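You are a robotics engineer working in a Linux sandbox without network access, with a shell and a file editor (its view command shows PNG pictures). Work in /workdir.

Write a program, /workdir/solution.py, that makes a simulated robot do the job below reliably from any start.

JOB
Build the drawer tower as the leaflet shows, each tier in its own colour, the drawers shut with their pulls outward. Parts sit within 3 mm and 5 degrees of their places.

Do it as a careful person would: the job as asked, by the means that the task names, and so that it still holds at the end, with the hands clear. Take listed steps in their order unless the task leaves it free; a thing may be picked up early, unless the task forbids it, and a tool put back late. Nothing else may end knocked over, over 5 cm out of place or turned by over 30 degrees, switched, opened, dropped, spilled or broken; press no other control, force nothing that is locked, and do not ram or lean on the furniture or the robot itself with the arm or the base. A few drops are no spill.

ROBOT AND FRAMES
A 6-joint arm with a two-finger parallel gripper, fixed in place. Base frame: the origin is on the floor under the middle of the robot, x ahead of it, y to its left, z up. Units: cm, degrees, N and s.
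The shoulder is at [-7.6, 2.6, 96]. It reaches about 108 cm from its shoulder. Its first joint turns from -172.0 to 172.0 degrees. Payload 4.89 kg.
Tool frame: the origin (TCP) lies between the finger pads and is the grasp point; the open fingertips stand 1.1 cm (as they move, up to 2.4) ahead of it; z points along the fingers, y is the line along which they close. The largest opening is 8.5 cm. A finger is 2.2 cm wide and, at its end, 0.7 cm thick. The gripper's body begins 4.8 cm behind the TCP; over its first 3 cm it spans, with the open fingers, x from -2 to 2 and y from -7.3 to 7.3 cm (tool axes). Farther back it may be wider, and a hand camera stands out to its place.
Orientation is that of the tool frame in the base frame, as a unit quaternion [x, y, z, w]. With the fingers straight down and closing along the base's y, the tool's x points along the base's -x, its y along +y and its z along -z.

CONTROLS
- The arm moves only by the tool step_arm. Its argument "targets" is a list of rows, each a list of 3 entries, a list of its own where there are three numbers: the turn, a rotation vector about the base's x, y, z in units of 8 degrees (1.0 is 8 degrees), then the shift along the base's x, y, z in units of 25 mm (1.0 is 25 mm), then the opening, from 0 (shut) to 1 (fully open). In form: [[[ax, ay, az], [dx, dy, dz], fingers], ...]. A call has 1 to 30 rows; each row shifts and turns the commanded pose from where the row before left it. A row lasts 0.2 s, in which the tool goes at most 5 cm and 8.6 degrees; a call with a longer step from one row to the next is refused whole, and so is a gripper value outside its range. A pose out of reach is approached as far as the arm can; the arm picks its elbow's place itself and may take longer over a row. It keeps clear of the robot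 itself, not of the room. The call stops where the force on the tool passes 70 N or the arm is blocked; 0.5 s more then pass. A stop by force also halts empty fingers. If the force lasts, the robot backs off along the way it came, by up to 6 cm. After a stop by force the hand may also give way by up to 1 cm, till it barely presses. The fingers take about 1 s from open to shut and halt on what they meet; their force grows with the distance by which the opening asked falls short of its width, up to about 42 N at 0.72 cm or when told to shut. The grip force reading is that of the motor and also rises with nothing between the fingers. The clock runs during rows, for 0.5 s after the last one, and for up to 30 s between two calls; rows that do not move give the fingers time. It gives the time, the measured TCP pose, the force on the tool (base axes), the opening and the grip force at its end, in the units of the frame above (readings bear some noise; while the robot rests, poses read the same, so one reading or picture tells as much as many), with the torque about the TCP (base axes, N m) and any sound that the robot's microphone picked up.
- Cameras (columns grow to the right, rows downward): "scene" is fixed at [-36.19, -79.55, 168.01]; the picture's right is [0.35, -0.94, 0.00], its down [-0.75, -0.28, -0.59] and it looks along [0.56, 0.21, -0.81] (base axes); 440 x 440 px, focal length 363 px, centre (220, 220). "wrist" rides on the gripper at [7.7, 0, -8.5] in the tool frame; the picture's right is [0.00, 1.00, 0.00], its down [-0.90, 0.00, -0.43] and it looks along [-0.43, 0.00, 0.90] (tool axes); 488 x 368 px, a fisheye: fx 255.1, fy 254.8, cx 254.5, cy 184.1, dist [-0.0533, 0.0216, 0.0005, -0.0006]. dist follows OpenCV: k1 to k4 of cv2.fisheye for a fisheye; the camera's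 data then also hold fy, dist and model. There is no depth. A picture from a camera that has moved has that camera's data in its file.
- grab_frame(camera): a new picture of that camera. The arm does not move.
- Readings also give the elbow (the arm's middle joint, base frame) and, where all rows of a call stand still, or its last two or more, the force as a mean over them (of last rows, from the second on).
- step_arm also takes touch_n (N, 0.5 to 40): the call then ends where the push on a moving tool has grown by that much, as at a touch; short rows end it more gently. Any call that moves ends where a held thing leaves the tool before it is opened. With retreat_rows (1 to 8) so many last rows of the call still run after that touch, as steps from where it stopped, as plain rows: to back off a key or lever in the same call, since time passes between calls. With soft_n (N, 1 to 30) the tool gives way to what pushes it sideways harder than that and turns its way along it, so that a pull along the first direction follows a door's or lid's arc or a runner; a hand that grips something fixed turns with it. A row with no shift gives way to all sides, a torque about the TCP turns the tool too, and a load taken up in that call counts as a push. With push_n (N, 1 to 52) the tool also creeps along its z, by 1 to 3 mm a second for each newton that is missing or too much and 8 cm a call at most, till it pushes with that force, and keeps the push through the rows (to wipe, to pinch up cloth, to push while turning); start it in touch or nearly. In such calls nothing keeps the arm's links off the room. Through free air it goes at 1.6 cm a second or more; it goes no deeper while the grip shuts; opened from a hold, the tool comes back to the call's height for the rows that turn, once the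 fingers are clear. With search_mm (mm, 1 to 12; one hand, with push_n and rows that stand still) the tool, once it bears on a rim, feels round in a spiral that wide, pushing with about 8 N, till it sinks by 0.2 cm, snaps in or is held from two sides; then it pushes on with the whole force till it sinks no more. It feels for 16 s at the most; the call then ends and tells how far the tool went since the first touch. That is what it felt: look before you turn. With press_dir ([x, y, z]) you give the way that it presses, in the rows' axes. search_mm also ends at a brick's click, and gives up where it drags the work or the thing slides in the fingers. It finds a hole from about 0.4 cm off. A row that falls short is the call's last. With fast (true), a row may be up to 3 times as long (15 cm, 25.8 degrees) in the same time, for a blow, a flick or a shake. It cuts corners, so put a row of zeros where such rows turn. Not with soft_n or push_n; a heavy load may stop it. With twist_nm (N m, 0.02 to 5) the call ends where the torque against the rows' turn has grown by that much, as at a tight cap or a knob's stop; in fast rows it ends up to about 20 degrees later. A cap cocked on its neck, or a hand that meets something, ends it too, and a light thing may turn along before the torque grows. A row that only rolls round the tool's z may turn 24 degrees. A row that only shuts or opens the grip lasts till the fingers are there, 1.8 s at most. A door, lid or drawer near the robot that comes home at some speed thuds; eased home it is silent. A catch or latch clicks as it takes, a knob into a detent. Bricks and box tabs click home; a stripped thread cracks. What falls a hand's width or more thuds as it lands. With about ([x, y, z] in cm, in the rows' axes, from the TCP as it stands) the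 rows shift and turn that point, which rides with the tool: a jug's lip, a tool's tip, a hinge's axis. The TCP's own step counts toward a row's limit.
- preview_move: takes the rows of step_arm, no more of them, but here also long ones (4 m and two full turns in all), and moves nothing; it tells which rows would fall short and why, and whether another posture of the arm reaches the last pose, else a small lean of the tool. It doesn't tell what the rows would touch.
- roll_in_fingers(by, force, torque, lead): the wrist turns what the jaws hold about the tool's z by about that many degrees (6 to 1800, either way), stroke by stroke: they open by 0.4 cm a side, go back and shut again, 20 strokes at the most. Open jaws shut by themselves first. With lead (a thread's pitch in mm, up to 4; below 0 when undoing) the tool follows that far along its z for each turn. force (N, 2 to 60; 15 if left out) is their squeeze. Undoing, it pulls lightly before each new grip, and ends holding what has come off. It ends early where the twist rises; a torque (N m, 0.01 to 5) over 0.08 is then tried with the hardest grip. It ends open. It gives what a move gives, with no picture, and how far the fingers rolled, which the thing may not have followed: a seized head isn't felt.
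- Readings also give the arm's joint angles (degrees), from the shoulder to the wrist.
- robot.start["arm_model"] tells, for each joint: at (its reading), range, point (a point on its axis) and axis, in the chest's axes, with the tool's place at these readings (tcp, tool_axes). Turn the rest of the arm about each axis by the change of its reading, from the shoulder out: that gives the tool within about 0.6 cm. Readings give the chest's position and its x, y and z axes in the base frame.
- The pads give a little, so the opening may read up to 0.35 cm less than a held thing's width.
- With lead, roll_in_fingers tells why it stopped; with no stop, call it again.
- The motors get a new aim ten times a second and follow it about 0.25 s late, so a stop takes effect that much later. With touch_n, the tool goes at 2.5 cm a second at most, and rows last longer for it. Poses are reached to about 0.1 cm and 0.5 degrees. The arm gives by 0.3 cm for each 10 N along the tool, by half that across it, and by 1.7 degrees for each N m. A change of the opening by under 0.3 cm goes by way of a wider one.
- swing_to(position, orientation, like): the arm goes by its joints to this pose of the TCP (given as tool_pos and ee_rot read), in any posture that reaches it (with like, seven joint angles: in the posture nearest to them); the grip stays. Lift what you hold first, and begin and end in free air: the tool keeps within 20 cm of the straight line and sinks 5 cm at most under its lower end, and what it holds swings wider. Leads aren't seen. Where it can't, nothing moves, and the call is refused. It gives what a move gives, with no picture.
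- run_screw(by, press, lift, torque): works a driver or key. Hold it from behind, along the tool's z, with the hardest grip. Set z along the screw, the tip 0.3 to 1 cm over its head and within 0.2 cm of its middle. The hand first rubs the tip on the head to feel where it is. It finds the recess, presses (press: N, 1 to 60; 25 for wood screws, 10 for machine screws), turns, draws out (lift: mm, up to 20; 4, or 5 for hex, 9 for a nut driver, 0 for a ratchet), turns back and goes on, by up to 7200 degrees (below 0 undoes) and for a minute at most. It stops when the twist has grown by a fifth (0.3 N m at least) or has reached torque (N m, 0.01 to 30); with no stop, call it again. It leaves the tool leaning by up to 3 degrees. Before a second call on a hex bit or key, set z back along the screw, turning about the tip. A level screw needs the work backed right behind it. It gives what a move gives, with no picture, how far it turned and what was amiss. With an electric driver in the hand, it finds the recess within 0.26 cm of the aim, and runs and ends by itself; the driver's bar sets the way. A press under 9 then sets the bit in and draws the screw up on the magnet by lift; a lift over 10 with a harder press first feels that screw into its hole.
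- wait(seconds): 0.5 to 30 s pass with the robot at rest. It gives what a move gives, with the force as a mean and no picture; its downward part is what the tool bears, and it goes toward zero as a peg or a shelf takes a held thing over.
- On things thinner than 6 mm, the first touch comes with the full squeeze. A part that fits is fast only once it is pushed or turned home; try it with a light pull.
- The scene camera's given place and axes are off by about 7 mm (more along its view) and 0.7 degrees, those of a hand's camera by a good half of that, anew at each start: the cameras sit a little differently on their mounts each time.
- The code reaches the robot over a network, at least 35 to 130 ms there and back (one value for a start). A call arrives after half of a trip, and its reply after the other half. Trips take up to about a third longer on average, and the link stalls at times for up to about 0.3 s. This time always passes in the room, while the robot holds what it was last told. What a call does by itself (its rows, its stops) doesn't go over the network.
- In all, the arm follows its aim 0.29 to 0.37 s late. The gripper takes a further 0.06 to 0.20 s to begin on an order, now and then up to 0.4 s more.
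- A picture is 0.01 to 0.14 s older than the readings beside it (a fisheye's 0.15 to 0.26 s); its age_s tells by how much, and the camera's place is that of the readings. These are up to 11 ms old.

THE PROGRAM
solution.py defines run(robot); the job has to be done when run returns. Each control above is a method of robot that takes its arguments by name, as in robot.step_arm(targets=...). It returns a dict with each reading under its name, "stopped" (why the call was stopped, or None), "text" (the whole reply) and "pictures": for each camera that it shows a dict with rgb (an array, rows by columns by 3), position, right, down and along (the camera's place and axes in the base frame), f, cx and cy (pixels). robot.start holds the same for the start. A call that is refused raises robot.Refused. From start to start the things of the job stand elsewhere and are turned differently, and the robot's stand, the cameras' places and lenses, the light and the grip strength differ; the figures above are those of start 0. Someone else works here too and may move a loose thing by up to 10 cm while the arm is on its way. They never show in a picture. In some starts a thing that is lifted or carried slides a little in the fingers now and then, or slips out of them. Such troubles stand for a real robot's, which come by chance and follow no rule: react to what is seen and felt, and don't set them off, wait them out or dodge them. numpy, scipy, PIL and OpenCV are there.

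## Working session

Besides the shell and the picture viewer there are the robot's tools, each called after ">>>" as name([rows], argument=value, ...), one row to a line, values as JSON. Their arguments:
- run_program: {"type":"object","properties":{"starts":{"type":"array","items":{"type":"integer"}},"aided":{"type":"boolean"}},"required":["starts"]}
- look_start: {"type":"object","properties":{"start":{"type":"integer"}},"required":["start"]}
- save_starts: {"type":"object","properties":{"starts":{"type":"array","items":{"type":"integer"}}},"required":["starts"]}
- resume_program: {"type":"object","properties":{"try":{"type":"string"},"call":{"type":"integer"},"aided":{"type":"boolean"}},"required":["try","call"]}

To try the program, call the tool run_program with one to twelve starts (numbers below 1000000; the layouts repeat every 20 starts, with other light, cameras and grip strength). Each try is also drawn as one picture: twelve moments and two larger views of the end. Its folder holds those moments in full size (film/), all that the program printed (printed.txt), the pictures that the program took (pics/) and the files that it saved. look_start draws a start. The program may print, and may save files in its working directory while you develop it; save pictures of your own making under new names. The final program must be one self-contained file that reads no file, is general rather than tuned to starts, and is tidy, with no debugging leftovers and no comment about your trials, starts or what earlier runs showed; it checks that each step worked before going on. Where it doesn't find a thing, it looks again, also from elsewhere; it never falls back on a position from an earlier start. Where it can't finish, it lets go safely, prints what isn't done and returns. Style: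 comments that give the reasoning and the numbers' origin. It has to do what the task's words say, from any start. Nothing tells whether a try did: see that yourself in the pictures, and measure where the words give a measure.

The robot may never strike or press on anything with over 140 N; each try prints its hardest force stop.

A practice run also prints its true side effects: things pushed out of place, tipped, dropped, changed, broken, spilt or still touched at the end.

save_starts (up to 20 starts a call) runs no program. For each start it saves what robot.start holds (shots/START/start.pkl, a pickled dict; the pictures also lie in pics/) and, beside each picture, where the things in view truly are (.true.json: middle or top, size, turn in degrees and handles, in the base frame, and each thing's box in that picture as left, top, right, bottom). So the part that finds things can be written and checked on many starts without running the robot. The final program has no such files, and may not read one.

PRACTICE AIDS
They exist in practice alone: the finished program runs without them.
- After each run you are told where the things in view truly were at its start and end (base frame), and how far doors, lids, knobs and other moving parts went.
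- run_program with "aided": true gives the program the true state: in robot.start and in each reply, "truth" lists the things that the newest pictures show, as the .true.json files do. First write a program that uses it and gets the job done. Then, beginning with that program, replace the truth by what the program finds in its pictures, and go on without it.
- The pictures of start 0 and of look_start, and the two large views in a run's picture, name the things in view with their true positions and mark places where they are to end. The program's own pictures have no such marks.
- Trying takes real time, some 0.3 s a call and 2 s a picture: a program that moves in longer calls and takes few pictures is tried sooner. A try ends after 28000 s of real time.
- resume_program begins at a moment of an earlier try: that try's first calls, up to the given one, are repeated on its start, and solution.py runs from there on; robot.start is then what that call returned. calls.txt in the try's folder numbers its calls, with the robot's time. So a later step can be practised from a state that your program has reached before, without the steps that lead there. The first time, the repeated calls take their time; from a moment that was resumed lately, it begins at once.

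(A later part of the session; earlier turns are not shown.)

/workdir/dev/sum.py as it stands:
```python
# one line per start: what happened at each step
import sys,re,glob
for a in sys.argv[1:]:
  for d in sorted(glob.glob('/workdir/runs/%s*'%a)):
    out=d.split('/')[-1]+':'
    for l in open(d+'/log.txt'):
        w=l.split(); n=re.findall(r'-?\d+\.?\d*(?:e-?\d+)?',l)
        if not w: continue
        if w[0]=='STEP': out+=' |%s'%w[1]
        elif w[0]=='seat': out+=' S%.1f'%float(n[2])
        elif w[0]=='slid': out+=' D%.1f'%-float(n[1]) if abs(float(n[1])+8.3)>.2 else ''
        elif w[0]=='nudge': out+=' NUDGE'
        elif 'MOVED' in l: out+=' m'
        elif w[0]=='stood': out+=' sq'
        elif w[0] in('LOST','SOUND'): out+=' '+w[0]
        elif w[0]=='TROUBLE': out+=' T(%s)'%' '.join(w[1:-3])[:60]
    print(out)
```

>>> run_program(starts=[22,38,24,25])

```text
start 22: the program crashed; ended at 0 s after 1 calls; force stops 0; side effects: none; picture: runs/031_start22/film.png
truly, at the start (base frame, cm): tower base middle [56.4, -68.7, 77.8], turned 1.0 degrees; side panel middle [36.5, -94.5, 78.6], turned 135.0 degrees; side panel middle [34.0, -92.0, 78.6], turned 135.0 degrees; wide drawer middle [67.7, -53.0, 77.6], turned -47.0 degrees; divider middle [21.4, -79.4, 77.3], turned 135.0 degrees; divider middle [19.3, -77.3, 77.3], turned 135.0 degrees; deck middle [65.7, -31.4, 78.2], turned -47.0 degrees; side panel middle [31.4, -89.5, 78.6], turned 135.0 degrees; side panel middle [28.9, -86.9, 78.6], turned 135.0 degrees; small drawer middle [44.1, -84.3, 77.6], turned 135.0 degrees; small drawer middle [38.1, -78.2, 77.6], turned 135.0 degrees; deck middle [77.4, -44.1, 78.2], turned -47.0 degrees; side panel middle [26.4, -84.4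, 78.6], turned 135.0 degrees; side panel middle [23.8, -81.8, 78.6], turned 135.0 degrees; small drawer middle [27.4, -68.4, 77.6], turned -67.0 degrees; small drawer middle [42.5, -55.3, 77.1], turned -7.0 degrees
truly, at the end (base frame, cm): tower base middle [56.4, -68.7, 77.8], turned 1.0 degrees; side panel middle [36.5, -94.5, 78.6], turned 135.0 degrees; side panel middle [34.0, -92.0, 78.6], turned 135.0 degrees; wide drawer middle [67.7, -53.0, 77.6], turned -47.0 degrees; divider middle [21.4, -79.4, 77.3], turned 135.0 degrees; divider middle [19.3, -77.3, 77.3], turned 135.0 degrees; deck middle [65.7, -31.4, 78.2], turned -47.0 degrees; side panel middle [31.4, -89.5, 78.6], turned 135.0 degrees; side panel middle [28.9, -86.9, 78.6], turned 135.0 degrees; small drawer middle [44.1, -84.3, 77.6], turned 135.0 degrees; small drawer middle [38.1, -78.2, 77.6], turned 135.0 degrees; deck middle [77.4, -44.1, 78.2], turned -47.0 degrees; side panel middle [26.4, -84.4, 78.6], turned 135.0 degrees; side panel middle [23.8, -81.8, 78.6], turned 135.0 degrees; small drawer middle [27.4, -68.4, 77.6], turned -67.0 degrees; small drawer middle [42.5, -55.3, 77.1], turned -7.0 degrees
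Traceback (most recent call last):
  File "solution.py", line 2178, in run
    else: _run(Counted(robot))
          ~~~~^^^^^^^^^^^^^^^^
  File "solution.py", line 2117, in run
    builder.build()
    ~~~~~~~~~~~~~^^
  File "solution.py", line 2086, in build
    self.persist(self.take_stock, lambda: None)
    ~~~~~~~~~~~~^^^^^^^^^^^^^^^^^^^^^^^^^^^^^^^
  File "solution.py", line 2077, in persist
    return action()
  File "solution.py", line 1520, in take_stock
    calibrate(self.loose, views, (6, 5, 4, 3, 2), 2)
    ~~~~~~~~~^^^^^^^^^^^^^^^^^^^^^^^^^^^^^^^^^^^^^^^
  File "solution.py", line 761, in calibrate
    mount, size = views[0].mount, 6 + 6 * (len(parts) + len(views))
                  ~~~~~^^^
IndexError: list index out of range

start 38: the program ran to its end; ended at 1102 s after 625 calls; force stops 0; side effects: none; picture: runs/031_start38/film.png
truly, at the start (base frame, cm): tower base middle [32.8, -59.6, 77.8], turned 146.0 degrees; side panel middle [26.0, -97.3, 78.6], turned 133.0 degrees; side panel middle [23.6, -94.6, 78.6], turned 133.0 degrees; wide drawer middle [60.2, -55.2, 77.6], turned -63.0 degrees; divider middle [11.5, -81.6, 77.3], turned 133.0 degrees; divider middle [9.4, -79.4, 77.3], turned 133.0 degrees; deck middle [58.7, -32.9, 78.2], turned -48.0 degrees; side panel middle [21.1, -92.0, 78.6], turned 133.0 degrees; side panel middle [18.7, -89.4, 78.6], turned 133.0 degrees; small drawer middle [47.6, -76.1, 77.1], turned -41.0 degrees; small drawer middle [32.6, -87.0, 77.6], turned 71.0 degrees; deck middle [70.2, -45.7, 78.2], turned -48.0 degrees; side panel middle [16.2, -86.7, 78.6], turned 133.0 degrees; side panel middle [13.8, -84.1, 78.6], turned 133.0 degrees; small drawer middle [22.3, -74.7,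 77.6], turned 133.0 degrees; small drawer middle [16.5, -68.4, 77.6], turned 133.0 degrees
truly, at the end (base frame, cm): tower base middle [34.9, -56.1, 77.8], turned -153.0 degrees; side panel middle [29.1, -59.1, 78.3], turned -152.0 degrees; side panel middle [40.7, -53.1, 78.3], turned -153.0 degrees; wide drawer middle [34.5, -55.4, 78.1], turned -153.0 degrees; deck middle [34.9, -56.2, 83.3], turned -153.0 degrees; side panel middle [29.1, -59.2, 83.7], turned -153.0 degrees; side panel middle [40.7, -53.3, 83.7], turned -153.0 degrees; small drawer middle [37.3, -54.1, 83.5], turned -153.0 degrees; small drawer middle [31.9, -56.8, 83.5], turned -153.0 degrees; deck middle [34.9, -56.3, 88.7], turned -153.0 degrees; side panel middle [29.1, -59.3, 89.1], turned -153.0 degrees; side panel middle [40.8, -53.2, 89.1], turned -153.0 degrees; small drawer middle [31.9, -56.9, 88.9], turned -153.0 degrees; small drawer middle [37.3, -54.0, 88.9], turned -152.0 degrees; tower lid middle [34.9, -56.2, 92.6], turned -153.0 degrees; pen cup middle [33.0, -59.5, 95.3], turned 27.0 degrees
The tower is built and its drawers are shut.

start 24: the program ran to its end; ended at 1004 s after 567 calls; force stops 0; side effects: none; picture: runs/031_start24/film.png
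truly, at the start (base frame, cm): tower base middle [44.1, -29.0, 77.8], turned 174.0 degrees; side panel middle [71.6, -60.9, 78.6], turned -178.0 degrees; side panel middle [68.0, -61.1, 78.6], turned -178.0 degrees; wide drawer middle [65.4, -3.8, 77.6], turned -3.0 degrees; divider middle [50.2, -61.6, 77.3], turned -178.0 degrees; divider middle [47.2, -61.7, 77.3], turned -178.0 degrees; deck middle [49.0, 10.4, 78.2], turned -3.0 degrees; side panel middle [64.4, -61.2, 78.6], turned -178.0 degrees; side panel middle [60.8, -61.3, 78.6], turned -178.0 degrees; small drawer middle [57.7, -17.6, 77.1], turned -89.0 degrees; small drawer middle [71.5, -25.8, 77.1], turned 2.0 degrees; deck middle [66.2, 9.4, 78.2], turned -3.0 degrees; side panel middle [57.2, -61.4, 78.6], turned -178.0 degrees; side panel middle [53.6, -61.5, 78.6], turned -178.0 degrees; small drawer middle [52.1, -48.9, 77.6], turned -178.0 degrees; small drawer middle [43.5, -49.2, 77.6], turned -178.0 degrees
truly, at the end (base frame, cm): tower base middle [46.3, -26.4, 77.8], turned -123.0 degrees; side panel middle [49.9, -21.0, 78.3], turned 57.0 degrees; wide drawer middle [45.6, -26.0, 78.1], turned -123.0 degrees; deck middle [46.3, -26.5, 83.3], turned -123.0 degrees; side panel middle [42.7, -32.0, 83.7], turned 57.0 degrees; side panel middle [49.9, -21.1, 83.7], turned 57.0 degrees; small drawer middle [43.9, -28.7, 83.5], turned -123.0 degrees; small drawer middle [47.3, -23.5, 83.5], turned -123.0 degrees; deck middle [46.4, -26.6, 88.7], turned -123.0 degrees; side panel middle [42.7, -32.1, 89.1], turned 57.0 degrees; side panel middle [49.9, -21.1, 89.1], turned 57.0 degrees; small drawer middle [43.8, -28.7, 88.9], turned -123.0 degrees; small drawer middle [47.2, -23.4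, 88.9], turned -123.0 degrees; tower lid middle [46.3, -26.6, 92.6], turned -123.0 degrees; pen cup middle [46.2, -30.5, 95.3], turned 147.0 degrees; deck tray middle [57.2, 3.2, 75.6], turned -3.0 degrees
Trouble: the tower's front cannot be looked at.
Trouble: the tower's front cannot be looked at.
Trouble: the tower's front cannot be looked at.
Trouble: the tower's front cannot be looked at.
Trouble: the tower's front cannot be looked at.
Trouble: the tower's front cannot be looked at.
Trouble: the tower's front cannot be looked at.
Stopped: 7 tries in a row failed. Not done: shutting the drawers.

start 25: the program ran to its end; ended at 1076 s after 628 calls; force stops 0; side effects: none; picture: runs/031_start25/film.png
truly, at the start (base frame, cm): tower base middle [35.2, -54.1, 77.8], turned -31.0 degrees; side panel middle [22.6, -91.8, 78.6], turned 128.0 degrees; side panel middle [20.4, -89.0, 78.6], turned 128.0 degrees; wide drawer middle [61.1, -47.3, 77.6], turned -45.0 degrees; divider middle [9.4, -75.0, 77.3], turned 128.0 degrees; divider middle [7.5, -72.7, 77.3], turned 128.0 degrees; deck middle [58.4, -25.8, 78.2], turned -45.0 degrees; side panel middle [18.2, -86.2, 78.6], turned 128.0 degrees; side panel middle [16.0, -83.3, 78.6], turned 128.0 degrees; small drawer middle [33.6, -80.4, 77.6], turned 41.0 degrees; small drawer middle [53.6, -63.5, 77.1], turned 43.0 degrees; deck middle [70.5, -38.0, 78.2], turned -45.0 degrees; side panel middle [13.7, -80.5, 78.6], turned 128.0 degrees; side panel middle [11.5, -77.7, 78.6], turned 128.0 degrees; small drawer middle [20.7, -69.0, 77.6], turned 128.0 degrees; small drawer middle [15.4, -62.2, 77.6], turned 128.0 degrees
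truly, at the end (base frame, cm): tower base middle [37.2, -54.7, 77.8], turned -150.0 degrees; side panel middle [31.5, -58.0, 78.3], turned -150.0 degrees; side panel middle [42.9, -51.5, 78.3], turned -150.0 degrees; wide drawer middle [36.8, -54.0, 78.1], turned -150.0 degrees; deck middle [37.2, -54.8, 83.3], turned -150.0 degrees; side panel middle [31.5, -58.1, 83.7], turned -150.0 degrees; side panel middle [43.0, -51.6, 83.7], turned -150.0 degrees; small drawer middle [34.1, -55.6, 83.5], turned -150.0 degrees; small drawer middle [39.5, -52.4, 83.5], turned -150.0 degrees; deck middle [37.3, -54.9, 88.7], turned -150.0 degrees; side panel middle [31.5, -58.1, 89.1], turned -150.0 degrees; side panel middle [42.9, -51.6, 89.1], turned -150.0 degrees; small drawer middle [34.1, -55.6, 88.9], turned -151.0 degrees; small drawer middle [39.5, -52.7, 88.9], turned -150.0 degrees; tower lid middle [37.2, -54.8, 92.6], turned -150.0 degrees; pen cup middle [35.3, -58.2, 95.3], turned -60.0 degrees
The tower is built and its drawers are shut.
```

```bash
cd /workdir; python dev/sum.py 031; cat runs/031_start22/log.txt | head; cat runs/031_start22/calls.txt; cat src/60_arm.py src/55_paths.py
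```

```text
1 0.1 s grab_frame
# ---------------------------------------------------------------------------
# Moving the arm.
# ---------------------------------------------------------------------------

class Arm:
    """Keeps the commanded pose (the rows are relative to it) and the last readings."""

    def __init__(self, robot):
        self.robot, self.kinematics, self.mount = robot, Kinematics(robot.start), np.eye(4)
        self.opening, self.offset = min(WIDEST, robot.start["finger_gap"]), np.zeros(3)
        self.holding = 0.0      # the width of what the fingers hold
        self.read(robot.start)
        self.aim = self.pose

    def read(self, reply):
        self.reply, self.gap = reply, reply["finger_gap"]
        self.stopped = reply["stopped"] or ("is out of reach" if "out of reach" in reply["text"] else None)
        self.pose = shift(*(reply["tool_pos"] + self.offset))
        self.pose[:3, :3] = Rotation.from_quat(reply["ee_rot"]).as_matrix()
        self.joints = np.delete(reply["joint angles"], 2)
        self.force = np.array(reply.get("mean force") or reply["force"])
        if self.stopped:
            self.aim = self.pose
        log("  SOUND", reply["sound"]) if reply.get("sound") else None
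        if self.holding and (self.gap < self.holding / 2 or "left the tool" in (self.stopped or "")):
            self.holding = 0.0
            log("  LOST", self.pose[:3, 3], self.gap, self.stopped)
            raise Trouble("a part slipped out of the fingers")

    def follow(self, poses, rest=0, **options):
        """One row to each pose, then `rest` rows standing still. False if the touch asked for ended them."""
        poses = [*poses, *[poses[-1] if poses else self.aim] * rest]
        for first in range(0, len(poses), 30):
            rows = []
            for pose in poses[first:first + 30]:
                step, self.aim = between(self.aim, pose), pose
                rows.append([list(step[3:] / 8), list(step[:3] / 2.5), self.opening / WIDEST])
            self.read(self.robot.step_arm(targets=rows, **options))
            if self.stopped and "as much as was asked" not in self.stopped:
                raise Trouble(f"the arm {self.stopped}")
            if self.stopped:
                return False
        return True

    def line(self, goal, stride=3.0, rest=0, **options):
        """Straight to the goal, `stride` cm a row at most."""
        step = between(self.aim, goal)
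        count = max(1, int(np.ceil(max(length(step[:3]) / stride, length(step[3:]) / 7))))
        return self.follow([blend(self.aim, goal, (i + 1) / count) for i in range(count)], rest, **options)

    def along(self, legs, rest=0):
        """Follow legs of closely spaced poses, speeding up and slowing down gently on each."""
        rows = [self.aim]
        for leg in legs:
            path = [rows[-1], *leg]
            steps = np.array([between(a, b) for a, b in zip(path, path[1:])])
            cost = np.maximum(np.linalg.norm(steps[:, :3], axis=1) / 4.2, np.linalg.norm(steps[:, 3:], axis=1) / 7.5)
            marks = np.r_[0, np.cumsum(cost + 1e-9)]
            pace = np.r_[0.3, 0.7, np.ones(max(0, int(np.ceil(marks[-1] - 2)))), 0.7, 0.3]
            index = np.interp(np.cumsum(pace) / pace.sum() * marks[-1], marks, range(len(path)))
            low = np.minimum(index.astype(int), len(path) - 2)
            rows += [blend(path[i], path[i + 1], at - i) for i, at in zip(low, index)]
        return self.follow(rows[1:], rest)

    def settle(self, goal, within=0.05, upright=0.25):
        """The joints stick and slip by about 1 mm, so correct by the readings until the tool is there."""
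        for _ in range(6):
            error = between(self.pose, goal)
            if length(error[:2]) < within and abs(error[2]) < upright and length(error[3:]) < 0.3:
                return
            self.line(nudged(self.aim, 0.8 * error), rest=1)

    def set_fingers(self, gap):
        self.opening, self.holding = float(np.clip(gap, 0, WIDEST)), 0.0
        self.follow([], 1)

    def look(self):
        picture = self.robot.grab_frame(camera="wrist")["pictures"]["wrist"]
        return View(picture, self.mount, self.pose, self.gap)

    def agree_with_camera(self, views):
        """The tool's readings are some 0.4 mm off the camera's; views with different headings tell how."""
        slopes = np.vstack([np.c_[view.tool[:2, :3], np.eye(2)] for view in views])
        gaps = np.concatenate([view.given[:2, 3] - view.tool[:2, 3] for view in views])
        self.offset[:2] = np.linalg.lstsq(slopes, gaps, rcond=None)[0][3:].clip(-0.15, 0.15)

    def overview(self):
        return View(self.robot.grab_frame(camera="scene")["pictures"]["scene"], np.eye(4))

    def unfold(self, bearing):
        """If the arm starts bent over backward, bring it in short swings into the posture of Kinematics.

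        First the upper arm is raised with the hand hanging down, so that the hand stays high and near.
        """
        if self.joints[1] > -45:
            return
        goal = self.kinematics.joints(shift(*self.kinematics.spot(50, bearing, 106)) @ pointing(bearing))
        begin, raised = self.joints, np.r_[self.joints[0], -30, self.joints[2], self.joints[2] - 30, self.joints[4:]]
        turned = np.r_[goal[0], raised[1:4], goal[4:]]
        for q in [*np.linspace(begin, raised, 4)[1:], *np.linspace(raised, turned, 5)[1:], *np.linspace(turned, goal, 3)[1:]]:
            pose = self.kinematics.tool(q)
            try:
                self.read(self.robot.swing_to(position=list(pose[:3, 3]), like=list(np.insert(q, 2, 0)),
                                              orientation=list(Rotation.from_matrix(pose[:3, :3]).as_quat())))
                self.aim = self.pose
            except self.robot.Refused:
                continue        # the next pose may be within a swing's limits
# ---------------------------------------------------------------------------
# Keeping clear.
# ---------------------------------------------------------------------------

def clearance(balls, parts, enough=3.0):
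    """The least distance of the balls from the parts, told exactly only below `enough`."""
    least = enough
    low, high = (balls[:, :3] - balls[:, 3:]).min(0), (balls[:, :3] + balls[:, 3:]).max(0)
    for part in parts:
        corners = carry(part.pose, part.shape.corners)
        if max((corners.min(0) - high).max(), (low - corners.max(0)).max()) > least:
            continue
        local = carry(inverse(part.pose), balls[:, :3])
        near = box_distance(local, part.shape.outline) - balls[:, 3] < least
        if near.any():
            least = min(least, (box_distance(local[near], part.shape.boxes) - balls[near, 3]).min())
    return least


class Paths:
    """Plans the hand's ways among the things that are known to stand on the table."""

    SHELF = 133.0       # a wall shelf with a lamp hangs over the table's back, from 133.5 up ...
    SHELF_FROM = 70.0   # ... and from 71 cm off the robot's hub on
    CRUISE = TABLE + 7.5    # clear of any loose part, wherever it may have been put

    def __init__(self, kinematics):
        self.kinematics = kinematics

    def room(self, tool, gap, things, load=None, joints=None, enough=3.0):
        """How far the arm, the hand and its load (balls in the tool frame) stay from everything."""
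        joints = self.kinematics.joints(tool) if joints is None else joints
        if joints is None:
            return -np.inf
        links = self.kinematics.link_balls(joints)
        outward = np.linalg.norm(links[:, :2] - self.kinematics.hub[:2], axis=1)
        shelf = (np.maximum(self.SHELF_FROM - outward, self.SHELF - links[:, 2]) - links[:, 3]).min()
        hand = carry_balls(tool, hand_balls(round(gap, 1)))
        least = min(enough, shelf, (hand[:, 2] - hand[:, 3]).min() - TABLE, (links[:, 2] - links[:, 3]).min() - TABLE - 6)
        least = clearance(hand, things, clearance(links, things, least))
        return least if load is None else clearance(carry_balls(tool, load), things, least)

    def lowest(self, tool, gap, load):
        balls = carry_balls(tool, np.vstack([hand_balls(round(gap, 1)), np.zeros((0, 4)) if load is None else load]))
        return (balls[:, 2] - balls[:, 3]).min()

    def through(self, corners):
        """Straight legs from corner to corner, with a pose every 1.5 cm."""
        return [[blend(a, b, share) for share in np.linspace(0, 1, int(length(between(a, b)[:3]) / 1.5) + 2)[1:]]
                for a, b in zip(corners, corners[1:]) if length(between(a, b)) > 0.01]

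    def legs(self, begin, joints, end, gap, things, load=None):
        """Up, across by the joints, and down: the lowest such way that is clear. None if there is none.

        Far out the arm is stretched or under the shelf, so there it also draws back as it rises.
        """
        def clear(poses, margin):
            return all(self.room(pose, gap, things, load, enough=margin) >= margin for pose in poses)

        def exits(pose, known=None):
            margin = min(0.5, self.room(pose, gap, things, load, known) - 0.1)
            inward = -turn(z=self.kinematics.polar(pose[:3, 3])[1])[:3, 0]
            for rise, back in itertools.product((0, 2, 4, 7, 10, 14, 19, -9), (0, 8, 18)):
                top = shift(*(inward * back + [0, 0, rise])) @ pose
                q = known if known is not None and rise + back == 0 else self.kinematics.joints(top)
                if q is not None and self.lowest(top, gap, load) >= self.CRUISE and self.room(top, gap, things, load, q, 1.0) >= 1.0:
                    lifted = shift(z=max(0, self.CRUISE - self.lowest(pose, gap, load))) @ pose
                    for corners in ([pose, lifted, top], [pose, top]) if back else ([pose, top],):
                        if clear(sum(self.through(corners), []), margin):
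                            yield abs(rise) + 1.5 * back, corners, q
                            break

        if self.room(end, gap, things, load) < 0.2:
            return None
        pairs = sorted(itertools.product(exits(begin, joints), list(exits(end))), key=lambda p: p[0][0] + p[1][0])
        for (_, up, first), (_, down, last) in pairs:
            # At arm's length, a degree of the first joints is about 1.5 cm; the last one moves little.
            count = int((np.abs(last - first) * [1, 1, 1, 0.4, 0.4, 0.25]).max() / 1.2) + 2
            shares = np.linspace(0, 1, count + 1)[1:]
            path = [first + (last - first) * share for share in shares]
            # The arm lags and sways in mid-way, so it gets more room there.
            margins = np.minimum(2.0, 0.9 + 0.4 * count * np.minimum(shares, 1 - shares))
            order = np.argsort(np.arange(count) % 5, kind="stable")
            if all(self.room(self.kinematics.tool(path[i]), gap, things, load, path[i], margins[i]) >= margins[i]
                   for i in order):
                return [*self.through(up), [self.kinematics.tool(q) for q in path], *self.through(down[::-1])]
        return None

    def route(self, begin, joints, end, gap, things, load=None):
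        """The legs of the direct way or else of one by the robot's side, where there is height to pass the tower."""
        legs = self.legs(begin, joints, end, gap, things, load)
        if legs or self.room(end, gap, things, load) < 0.2:
            return legs

        def inward(pose):
            bearing = self.kinematics.polar(pose[:3, 3])[1]
            return [shift(*self.kinematics.spot(radius, bearing + aside, height)) @ pointing(bearing)
                    for aside, radius, height in itertools.product((0, 10), (48, 56), (104, 97, 91))]

        first = next(filter(None, (self.legs(begin, joints, via, gap, things, load) for via in inward(begin))), None)
        via = next((via for via in inward(end) if self.legs(via, None, end, gap, things, load)), None)
        across = first and via is not None and self.legs(first[-1][-1], None, via, gap, things, load)
        return across and first + across + self.legs(via, None, end, gap, things, load) or None

Traceback (most recent call last):
  File "/workdir/dev/sum.py", line 6, in <module>
    for l in open(d+'/log.txt'):
             ~~~~^^^^^^^^^^^^^^
FileNotFoundError: [Errno 2] No such file or directory: '/workdir/runs/031_start22/log.txt'
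cat: runs/031_start22/log.txt: No such file or directory
```

View /workdir/runs/031_start22/film.png

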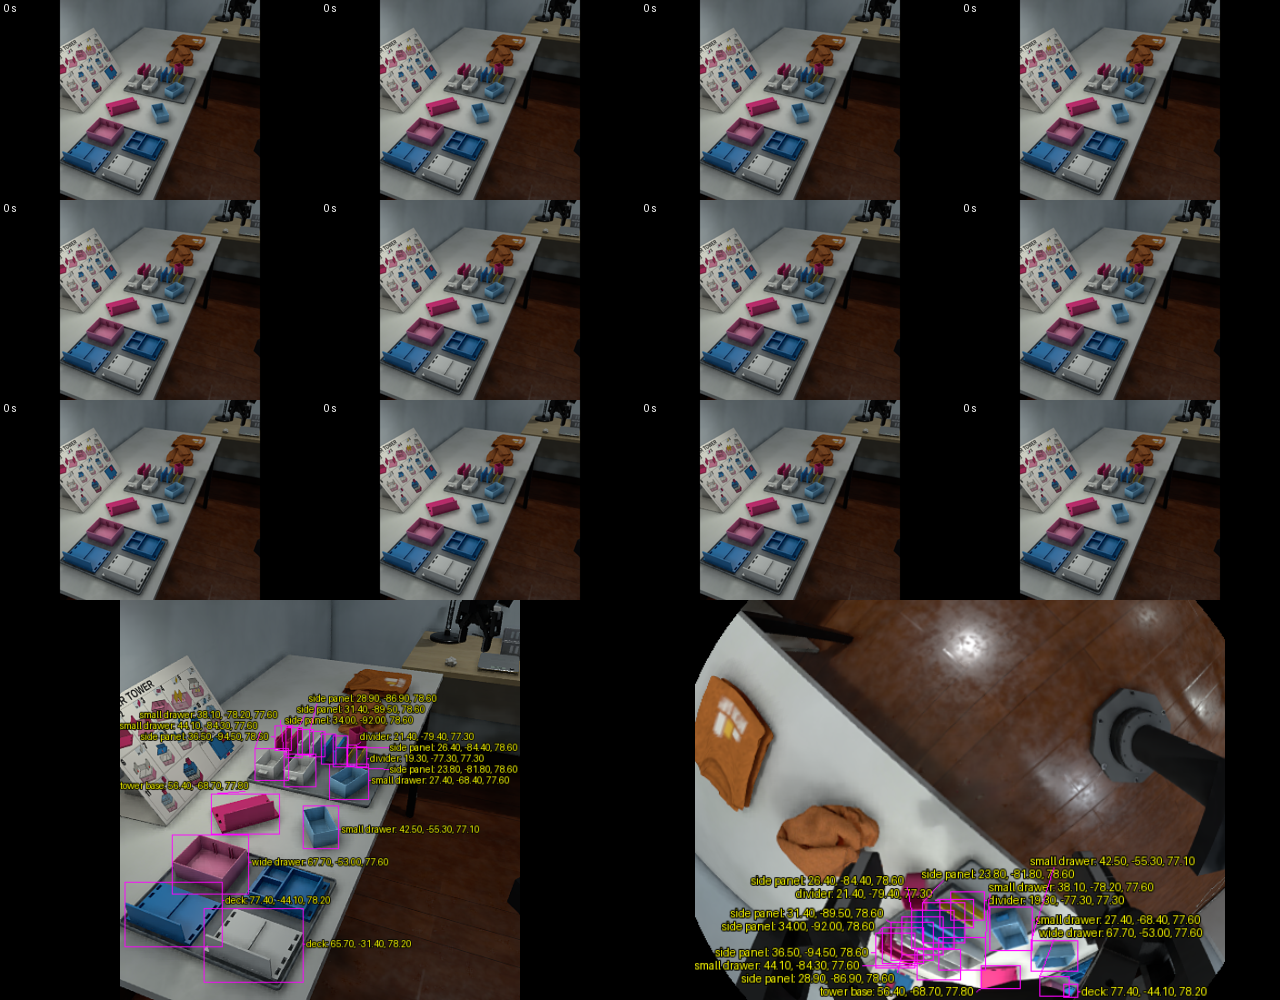

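>>> save_starts(starts=[22,1000,1001,1002,1003,1004,1005,1006,1007,1008,1009,1010,1011,1012,1013,1014,1015,1016,1017,1018])

```text
shots/22: start.pkl, pics/000_scene.true.json, pics/000_wrist.true.json
shots/1000: start.pkl, pics/000_scene.true.json, pics/000_wrist.true.json
shots/1001: start.pkl, pics/000_scene.true.json, pics/000_wrist.true.json
shots/1002: start.pkl, pics/000_scene.true.json, pics/000_wrist.true.json
shots/1003: start.pkl, pics/000_scene.true.json, pics/000_wrist.true.json
shots/1004: start.pkl, pics/000_scene.true.json, pics/000_wrist.true.json
shots/1005: start.pkl, pics/000_scene.true.json, pics/000_wrist.true.json
shots/1006: start.pkl, pics/000_scene.true.json, pics/000_wrist.true.json
shots/1007: start.pkl, pics/000_scene.true.json, pics/000_wrist.true.json
shots/1008: start.pkl, pics/000_scene.true.json, pics/000_wrist.true.json
shots/1009: start.pkl, pics/000_scene.true.json, pics/000_wrist.true.json
shots/1010: start.pkl, pics/000_scene.true.json, pics/000_wrist.true.json
shots/1011: start.pkl, pics/000_scene.true.json, pics/000_wrist.true.json
shots/1012: start.pkl, pics/000_scene.true.json, pics/000_wrist.true.json
shots/1013: start.pkl, pics/000_scene.true.json, pics/000_wrist.true.json
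shots/1014: start.pkl, pics/000_scene.true.json, pics/000_wrist.true.json
shots/1015: start.pkl, pics/000_scene.true.json, pics/000_wrist.true.json
shots/1016: start.pkl, pics/000_scene.true.json, pics/000_wrist.true.json
shots/1017: start.pkl, pics/000_scene.true.json, pics/000_wrist.true.json
shots/1018: start.pkl, pics/000_scene.true.json, pics/000_wrist.true.json
```

```bash
cd /workdir; cat src/50_finding.py; cat src/30_robot_model.py; cat dev/lib.py dev/off.py
```

```text
# ---------------------------------------------------------------------------
# Finding: pictures are laid flat onto level planes, where templates are slid over them.
# ---------------------------------------------------------------------------

class Chart:
    """Maps of colours and of edges, for any height, averaged over the views."""

    DIRECTIONS = 12

    def __init__(self, views, spots, margin, cell, hiders=()):
        """It covers the spots and `margin` around them. What the `hiders` hide is left out."""
        self.views, self.cell, self.hiders, self.layers = views, cell, hiders, {}
        spots = np.atleast_2d(spots)[:, :2]
        axes = [np.arange(a - margin, b + margin, cell) for a, b in zip(spots.min(0), spots.max(0))]
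        self.xy = np.stack(np.meshgrid(*axes, indexing="ij"), -1)
        self.free = [view.uncovered() for view in views]

    def layer(self, z):
        """Keys are the colours' names, the numbers of the edges' directions, and "seen"."""
        if z not in self.layers:
            size, sums = self.xy.shape[:2], collections.defaultdict(float)
            points = np.c_[self.xy.reshape(-1, 2), np.full(np.prod(size), z)]
            for view, free in zip(self.views, self.free):
                uv, inside = view.project(points)
                for part in self.hiders:
                    back, outline = inverse(part.pose), part.shape.outline + [[-0.4], [0.4]]
                    inside &= ~ray_blocked(carry(back, view.camera[:3, 3]), carry(back, points), outline)
                uv = uv.reshape(*size, 2).astype(np.float32)
                seen = inside.reshape(size) * cv2.remap(free, uv, None, cv2.INTER_NEAREST)
                # A view counts less the farther off and the more aslant it is.
                rays = points - view.camera[:3, 3]
                weight = (seen * (30 * rays[:, 2] / (rays ** 2).sum(1)).reshape(size) ** 4).astype(np.float32)
                if weight.any():
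                    sums["seen"] += weight
                    for key, value in self.features(view.colours(uv)):
                        sums[key] += weight * value
            total = sums.pop("seen", np.zeros(size, np.float32))
            self.layers[z] = collections.defaultdict(lambda: 0 * total, seen=total)
            self.layers[z].update({key: value / (total + 1e-6) for key, value in sums.items()})
        return self.layers[z]

    def features(self, flat):
        for colour, mask in colour_masks(flat).items():
            yield colour, cv2.blur(mask.astype(np.float32), (3, 3))
        gx, gy = (cv2.Sobel(flat, -1, *order, scale=1 / 8) for order in ((0, 1), (1, 0)))
        cosine, sine = (cv2.GaussianBlur(part.sum(2), (0, 0), 0.8) for part in (gx * gx - gy * gy, 2 * gx * gy))
        for i in range(self.DIRECTIONS):
            angle = 2 * np.pi * i / self.DIRECTIONS
            across = np.maximum(0, -float(np.cos(angle)) * cosine - float(np.sin(angle)) * sine)
            strength = across / (across + 0.02 ** 2)
            # Only edges within some 20 degrees of this direction count.
            yield i, strength * (across / (np.hypot(cosine, sine) + 1e-9)) ** 2

    def places(self, template, yaws, count):
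        """The best places (score, pose) for a template of rows (x, y, z, colour or direction, weight)."""
        xy = np.array([row[:2] for row in template])
        margin = int(np.linalg.norm(xy, axis=1).max() / self.cell) + 2
        padded, size, peaks = {}, self.xy.shape[:2], []
        for yaw in yaws:
            score = np.zeros(size, np.float32)
            offsets = np.round(xy @ turn(z=yaw)[:2, :2].T / self.cell).astype(int) + margin
            for (i, j), (_, _, z, feature, weight) in zip(offsets, template):
                if not isinstance(feature, str):
                    feature = round((feature + yaw) * self.DIRECTIONS / 180) % self.DIRECTIONS
                key = round(z), feature, weight
                if key not in padded:
                    padded[key] = np.pad(np.float32(weight) * self.layer(round(z))[feature], margin)
                score += padded[key][i:i + size[0], j:j + size[1]]
            cells = np.argwhere((score == cv2.dilate(score, np.ones((7, 7)))) & (score > 0.6 * score.max()))
            peaks += [(score[i, j], *self.xy[i, j], yaw) for i, j in cells]
        best = []
        for score, x, y, yaw in sorted(peaks, reverse=True):
            if all(np.hypot(x - b[1], y - b[2]) > 1.6 or abs(wrap(yaw - b[3])) > 25 for b in best):
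                best.append((score, x, y, yaw))
                if len(best) == count:
                    break
        return [(score, shift(x, y) @ turn(z=yaw)) for score, x, y, yaw in best]


# The leaflet is an A3 sheet that leans back by 30 degrees. These are its coloured pictures and
# some blank spots, in cm to the right of and up from the middle of its lower edge.
LEAFLET_MARKS = {
    "blue": [(10, 4.5), (14.5, 3), (9, 7), (-4, 6), (-16, 4.7), (-8, 14), (8, 13.5), (16, 13.5), (0, 13.3)],
    "pink": [(14.2, 6.2), (-4, 2.3), (-2.8, 7.7), (-13, 8.5), (-16, 1.8), (-16, 11), (-8, 11), (0, 11), (8, 11),
             (16, 11), (-16, 21), (-8, 20.3), (0, 20.5), (8, 20), (16.5, 19.8)],
    "white": [(3, 5), (-9.5, 5), (18.5, 4), (12, 28.5), (-12, 2), (4, 12), (-4, 13), (12, 12), (-4, 19), (4, 19)]}


def find_leaflet(views, hub):
    """The leaflet, or None unless at least half of its marks are seen."""
    template = [(a, b * 0.5, TABLE + b * 0.866, colour, 1 / 34)
                for colour, marks in LEAFLET_MARKS.items() for a, b in marks]
    chart = Chart(views, hub, 130, 0.8)
    share, pose = chart.places(template, range(-180, 180, 3), 1)[0]
    return Part("leaflet", "white", shift(z=TABLE) @ pose @ turn(x=-30)) if share > 0.5 else None


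def resting(kind, attitude):
    """The pose of a part in this attitude, with its middle over the origin, between table and tray."""
    shape = SHAPES[kind]
    middle, lowest = carry(attitude, shape.middle), carry(attitude, shape.corners)[:, 2].min()
    return shift(-middle[0], -middle[1], TABLE + TRAY / 2 - lowest) @ attitude


def template_of(part):
    """The level edges and the coloured spots that the part shows from above."""
    shape, rows = part.shape, []
    eye = carry(inverse(part.pose), part.middle + [0, 0, 200])
    points, along = carry(part.pose, shape.points), shape.along @ part.pose[:3, :3].T
    keep = (shape.outer & (np.abs(along[:, 2]) < 0.1) & (shape.outward @ part.pose[2, :3] > 0)
            & ~ray_blocked(eye, shape.points + 0.02 * shape.outward, shape.boxes))
    for point, way in zip(points[keep], along[keep]):
        if all(length(point - row[:3]) > 0.9 for row in rows):
            rows.append((*point, np.degrees(np.arctan2(way[1], way[0]))))
    spots = carry(part.pose, shape.spots[~ray_blocked(eye, shape.spots, shape.boxes)])
    colour = part.colour
    if colour == "white":       # in shade it is as grey as the trays, so only faces in full light count
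        spots, colour = spots[box_distance(carry(inverse(part.pose), spots - [0, 0, 0.04]), shape.boxes) < 0], "bright"
    spots = spots[spots[:, 2] > TABLE + 0.45]
    spots = spots[::len(spots) // 24 + 1]
    # The few edges across a long part tell more than the many along it.
    counts = collections.Counter(round(row[3]) % 180 for row in rows)
    weights = np.array([counts[round(row[3]) % 180] ** -0.6 for row in rows])
    return ([(*row, 0.6 * weight / weights.sum()) for row, weight in zip(rows, weights)]
            + [(*spot, colour, 0.4 / len(spots)) for spot in spots])


def clash(a, b, slack):
    """Would the two parts reach into each other's outlines by more than `slack`, or be one and the same?"""
    return length(a.middle - b.middle) < 1.5 or any(
        (box_distance(carry(inverse(q.pose) @ p.pose, p.shape.balls[:, :3]), q.shape.outline) - p.shape.balls[:, 3]).min() < -slack
        for p, q in ((a, b), (b, a)))


def shown(part, view, others=()):
    """The share of the part that the view should show."""
    return view.visible(carry(part.pose, part.shape.balls[::3, :3]), others).mean()


def nearest_views(part, views, count):
    """The views that show most of the part, and largest."""
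    return sorted(views, key=lambda view: shown(part, view) / length(part.middle - view.camera[:3, 3]))[-count:]


def underside(part):
    """Height of the surface on which the part stands."""
    return carry(part.pose, part.shape.corners)[:, 2].min() - {"base": FEET, "side": 0.1}.get(part.kind, 0)


def in_rack(part):
    return part.kind in RACKED and tilt_of(part.pose) < 3 and abs(underside(part) - TABLE - TRAY) < 0.2


def levelled(part, level=None):
    """The part's pose with its underside at this level, or else on the table or a tray, whichever is nearer."""
    height = underside(part) - TABLE
    return shift(z=(TRAY * (height > TRAY / 2) if level is None else level) - height) @ part.pose


BORNE_OUT = 0.62    # parts in their true places score 0.75 to 0.98


def judge(part, views, others):
    """How well the pictures bear out the part in its place, from 0 to 1."""
    return support([part], views, others) * min(1, colour_share(part, views, others) / 0.7)


def face_about(part, views, others):
    """Only a pull or a low wall tells front from back, so weigh both ways, over all views so far."""
    if part.kind not in ALIKE:
        twin = part.at(part.pose @ turn(z=180))
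        # An edge that is seen speaks for a pose about as much as a missing one against it.
        part.facing += np.subtract(tally([part], views, others), tally([twin], views, others)) @ [1, -0.45]
        if part.facing < 0:
            part.pose, part.facing = twin.pose, -part.facing


def likely_places(kind, colour, chart, attitudes=(np.eye(4),)):
    """Poses at which the chart looks like such a part, best first."""
    guesses, turns = [], 360 // len(ALIKE.get(kind, [0]))
    for attitude in attitudes:
        model = Part(kind, colour, resting(kind, attitude))
        yaws = range(0, 360 if tilt_of(attitude) else turns, 5)
        guesses += [(score, pose @ model.pose) for score, pose in chart.places(template_of(model), yaws, 40)]
    return [pose for _, pose in sorted(guesses, key=lambda guess: -guess[0])]


def settled(guess, views, others):
    """The guess fitted to the views, on the table or on a tray, whichever they bear out better."""
    racked = guess.kind in RACKED and tilt_of(guess.pose) < 20      # the racks stand on a tray
    tries = [guess.at(levelled(guess, level)) for level in ((TRAY,) if racked else (0, TRAY))]
    for part in tries:      # the chart may take a thin part's lower edge for its upper one
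        fit([part], views, others, resting_frame(part), (1, 1, 0.02, 1e-3, 1e-3, 6),
            (1.3 if racked else 0.7, 0.7, 0, 0, 0, 4), (3, 2, 2))
    return max(tries, key=lambda part: support([part], views, others))


def confirm(kind, colour, count, poses, views, others):
    """Fit the first few guesses that lie clear of the `others`; returns up to `count` true parts."""
    guesses = (Part(kind, colour, pose) for pose in poses)
    guesses = (part for part in guesses if not any(clash(part, other, 0.6) for other in others))
    scored, found = [], []
    for guess in itertools.islice(guesses, 3 + 3 * count):
        near = nearest_views(guess, views, 4)
        part = settled(guess, near, others)
        if judge(part, near, others) > 0.4:     # from nearer by, a second fit may get it right
            part = max(part, settled(part, near, others), key=lambda part: support([part], near, others))
            face_about(part, nearest_views(part, views, 6), others)
            scored.append((judge(part, near, others), part))
    for score, part in sorted(scored, key=lambda pair: -pair[0]):
        if score > BORNE_OUT and len(found) < count and not any(clash(part, other, 0.3) for other in found + others):
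            found.append(part)
    return found


def bare_spots(views, around, reach, things, vacated):
    """A measure for points: how far inside the bare table they lie, or inside a `vacated` part's place."""
    chart = Chart(views, around, reach, 0.5, things)
    layer, size = chart.layer(TABLE), chart.xy.shape[:2]

    def distance(part):
        cells = np.dstack([chart.xy, np.full(size, part.middle[2])]).reshape(-1, 3)
        return box_distance(carry(inverse(part.pose), cells), part.shape.outline).reshape(size)

    shaded = np.min([distance(part) for part in things], 0) < 4       # shadows have edges too
    plain = np.max([layer[i] for i in range(chart.DIRECTIONS)], 0) < 0.5
    bare = np.where(shaded, layer["bright"] > 0.7, (layer["bright"] > 0.85) & plain)
    for part in vacated:
        on_table = underside(part) < TABLE + TRAY / 2       # on a tray, its rim may be hidden right behind the part
        bare |= distance(part) < (np.where(layer["seen"] > 0, 1.5, 3) if on_table else 0.5)
    bare = np.pad(cv2.morphologyEx(bare.astype(np.uint8), cv2.MORPH_CLOSE, np.ones((2, 2)))[1:-1, 1:-1], 1)
    inside = cv2.distanceTransform(bare, cv2.DIST_L2, 5) * chart.cell

    def depth(points):
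        index = np.round((points[..., :2] - chart.xy[0, 0]) / chart.cell).astype(int).clip(0, np.array(size) - 1)
        return inside[index[..., 0], index[..., 1]]
    return depth


# ---------------------------------------------------------------------------
# The robot's own shape and joints.
# ---------------------------------------------------------------------------

WIDEST = 8.5


def tip_ahead(gap):
    """How far the fingertips stand ahead of the TCP: they swing on 5.68 cm links (1.1 open, 2.4 shut)."""
    return np.sqrt(5.68 ** 2 - (gap / 2 - 0.55) ** 2) - 3.21


def finger_boxes(gap):
    """Pads, fingers and their links in the tool frame."""
    half, tip = gap / 2, tip_ahead(gap)
    boxes = [(-1.1, 1.1, half, half + 0.75, tip - 3.75, tip),
             (-0.8, 0.8, half + 0.7, half + 1.25, tip - 3.75, tip - 1.5)]
    swing = np.radians(46 * (1 - gap / WIDEST) - 7)
    crank = 3.06 + 3.17 * np.cos(swing), -8.35 + 3.17 * np.sin(swing)
    inner, outer = (half + 0.77, tip - 4.45), (half + 2.57, tip - 5.1)
    for begin, end, width in (((1.32, -7.75), inner, 1.95), (inner, outer, 1.35), (outer, crank, 1.1)):
        boxes += [(-width, width, y - 0.55, y + 0.55, z - 0.55, z + 0.55) for y, z in np.linspace(begin, end, 6)]
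    return as_corners(mirrored(boxes, 1))


def as_corners(boxes):
    return np.array(boxes, float).reshape(-1, 3, 2).transpose(0, 2, 1)


PALM = as_corners([(-2, 2, -4.2, 4.2, -9, -4.8), (-3.2, 3.2, -4.2, 4.2, -10, -7.8), (-3.9, 3.9, -4.2, 4.2, -19, -10)])
CAMERA_CASE = as_corners([(3.9, 10.8, -2.6, 2.6, -14, -7.0)])


@functools.cache
def hand_balls(gap):
    """The fingers' balls come first."""
    return np.vstack([balls_in(finger_boxes(gap), 0.55), balls_in(np.vstack([PALM, CAMERA_CASE]), 1.2)])


class Kinematics:
    """The arm with its elbow up and its wrist ahead, the posture that reaches farthest."""

    def __init__(self, start):
        model = start["arm_model"]
        point, axis = np.array(model["point"]), np.array(model["axis"])
        self.hub = point[0] + start["chest position"]

        def across(a, b):
            return length(np.cross(point[b] - point[a], axis[a]))
        self.upper, self.fore, self.wrist = across(1, 3), across(3, 4), across(6, 5)
        self.offset = (point[5] - point[0]) @ axis[1]
        self.hand = (model["tcp"] - point[5]) @ axis[6]
        # Keep off the joints' ends, the stretched elbow and the wrist's straight positions.
        self.limits = np.delete(np.array(model["range"]), 2, 0) + [4, -4]
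        self.limits[2, 0], self.limits[4] = 10, (25, 155)
        self.limits[0, 0] = -108    # preview_move shows the arm meeting the robot's body from -109 on

    def polar(self, point):
        d = np.asarray(point)[:2] - self.hub[:2]
        return length(d), np.degrees(np.arctan2(d[1], d[0]))

    def spot(self, radius, bearing, height):
        return np.r_[self.hub[:2] + radius * turn(z=bearing)[:2, 0], height]

    def joints(self, T):
        """The six joint angles for a tool pose, or None out of reach."""
        z = T[:3, 2]
        centre = T[:3, 3] - self.hand * z - self.hub
        radius = length(centre[:2])
        if radius < 28:     # the hand would come near the robot's own column
            return None
        q1 = np.arctan2(centre[1], centre[0]) - np.arcsin(self.offset / radius)
        ahead, side = np.array([np.cos(q1), np.sin(q1), 0]), np.array([-np.sin(q1), np.cos(q1), 0])
        link = np.cross(z, side)
        link /= max(length(link), 1e-9)
        end = centre - self.wrist * link
        r, h = end @ ahead, end[2]
        bend = (r * r + h * h - self.upper ** 2 - self.fore ** 2) / (2 * self.upper * self.fore)
        if abs(bend) > 1:
            return None
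        q3 = np.arccos(bend)
        q2 = np.arctan2(r, h) - np.arctan2(self.fore * np.sin(q3), self.upper + self.fore * bend)
        q4 = q2 + q3 - np.arctan2(-link[2], link @ ahead)
        q5 = np.arccos(np.clip(z @ side, -1, 1))
        q6 = np.arctan2(link @ T[:3, 1], -link @ T[:3, 0])
        q = np.degrees([q1, q2, q3, q4, q5, q6])
        return q if (q >= self.limits[:, 0]).all() and (q <= self.limits[:, 1]).all() else None

    def frames(self, q):
        """Elbow, forearm's end, wrist's middle and tool, as poses."""
        elbow = shift(*self.hub) @ turn(z=q[0]) @ turn(y=q[1]) @ shift(z=self.upper) @ turn(y=q[2])
        end = elbow @ shift(z=self.fore) @ turn(y=-q[3])
        centre = end @ shift(self.wrist, self.offset) @ turn(x=90 - q[4]) @ turn(y=180)
        return elbow, end, centre, centre @ turn(z=q[5]) @ shift(z=self.hand)

    def tool(self, q):
        return self.frames(q)[3]

    def link_balls(self, q):
        elbow, end, centre, _ = self.frames(q)
        path = [elbow[:3, 3], end[:3, 3], carry(end, [0, self.offset, 0]), centre[:3, 3]]
        points = np.vstack([np.linspace(a, b, n) for a, b, n in zip(path, path[1:], (10, 4, 3))])
        return np.c_[points, np.full(len(points), 6.0)]     # the joints' housings are 12 cm thick at most


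import os; os.environ['OMP_NUM_THREADS']='1'; os.environ['OPENBLAS_NUM_THREADS']='1'
import pickle,glob,json,time,sys
for _f in sorted(glob.glob('/workdir/src/*.py')): exec(compile(open(_f).read(),_f,'exec'))
np.set_printoptions(precision=2,suppress=True,linewidth=170)
def tp(r):
    T=shift(*r['tool_pos']); T[:3,:3]=Rotation.from_quat(r['ee_rot']).as_matrix(); return T
def loadv(f,mount=None):
    d=pickle.load(open(f,'rb'))
    if isinstance(d,dict): v=View(d['pictures']['wrist'],np.eye(4) if mount is None else mount,tp(d))
    else: v=View(d[0],d[3] if mount is None else mount,d[1],d[2])
    v.id=f[-6:-3]; v.name=f.split('/')[-1].split('.')[0]; return v
def ray(v,u,w):
    c=v.lens; K=np.array([[c['f'],0,c['cx']],[0,c['fy'],c['cy']],[0,0,1]])
    x=cv2.fisheye.undistortPoints(np.array([[[u,w]]],float),K,np.array(c['dist']))[0,0]; r=v.camera[:3,:3]@[x[0],x[1],1]; return v.camera[:3,3],r/length(r)
def tri(rs):
    A=sum(np.eye(3)-np.outer(r,r) for o,r in rs); b=sum((np.eye(3)-np.outer(r,r))@o for o,r in rs); return np.linalg.solve(A,b)
def overlay(v,parts,sc=2,others=(),hand=False):
    im=cv2.resize(v.lens['rgb'][...,::-1],None,fx=sc,fy=sc,interpolation=cv2.INTER_CUBIC)
    for p in parts:
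        e=Edges(v,[p],[q for q in [*parts,*others] if q is not p])
        if e.count:
            way,w=e.residuals(2)
            for u,ww in zip(e.uv,w/e.weight.clip(.01)): cv2.circle(im,tuple(np.round(((u+.5)*sc-.5)*16).astype(int)),12,(0,255,0) if ww>.5 else (0,200,255),-1,cv2.LINE_AA,4)
    if hand:
        for lo,hi in v.hand-[[[-.12],[.12]]]:
            uv,ok=v.project(carry(v.tool,np.array(list(itertools.product(*zip(lo,hi))))))
            cv2.polylines(im,[cv2.convexHull((uv*sc).astype(np.int32))],True,(0,0,255),1)
    cv2.putText(im,getattr(v,'name',''),(3,14),0,.5,(0,255,255),1)
    return im
def grid(ims,cols,out='/workdir/v/a.png'):
    ims=list(ims)
    while len(ims)%cols: ims.append(np.zeros_like(ims[0]))
    cv2.imwrite(out,np.vstack([np.hstack(ims[i:i+cols]) for i in range(0,len(ims),cols)]))
# offline access to saved states
exec(open('/workdir/dev/lib.py').read())
exec(open('/workdir/dev/hook.py').read().replace('Builder.look=_l',''))
def log(*a): print(*a)
class R0:
    start=None; Refused=Exception
def state(f): return load_state(f,R0())
def topmap(b,cell=.25,z=TABLE):
    k=b.kinematics; mid=k.polar(b.leaflet.middle)[1]
    ch=Chart(b.survey,k.spot(70,mid,0),55,cell)
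    size=ch.xy.shape[:2]; pts=np.c_[ch.xy.reshape(-1,2),np.full(np.prod(size),z)]
    tot=np.zeros(size+(3,)); W=np.zeros(size)
    for v,free in zip(ch.views,ch.free):
        uv,ins=v.project(pts); uv=uv.reshape(*size,2).astype(np.float32); seen=ins.reshape(size)*cv2.remap(free,uv,None,cv2.INTER_NEAREST)
        r=pts-v.camera[:3,3]; w=seen*(30*r[:,2]/(r**2).sum(1)).reshape(size)**8
        tot+=w[...,None]*v.colours(uv); W+=w
    im=(tot/(W[...,None]+1e-12)*255).clip(0,255).astype(np.uint8)[...,::-1].copy()
    def px(p): return tuple(np.round((np.asarray(p)[:2]-ch.xy[0,0])/cell).astype(int)[::-1].tolist())
    return im,px,ch
def outline(im,px,p,col):
    c=carry(p.pose,p.shape.corners); cv2.polylines(im,[cv2.convexHull(np.array([px(q) for q in c]))],True,col,1)
```

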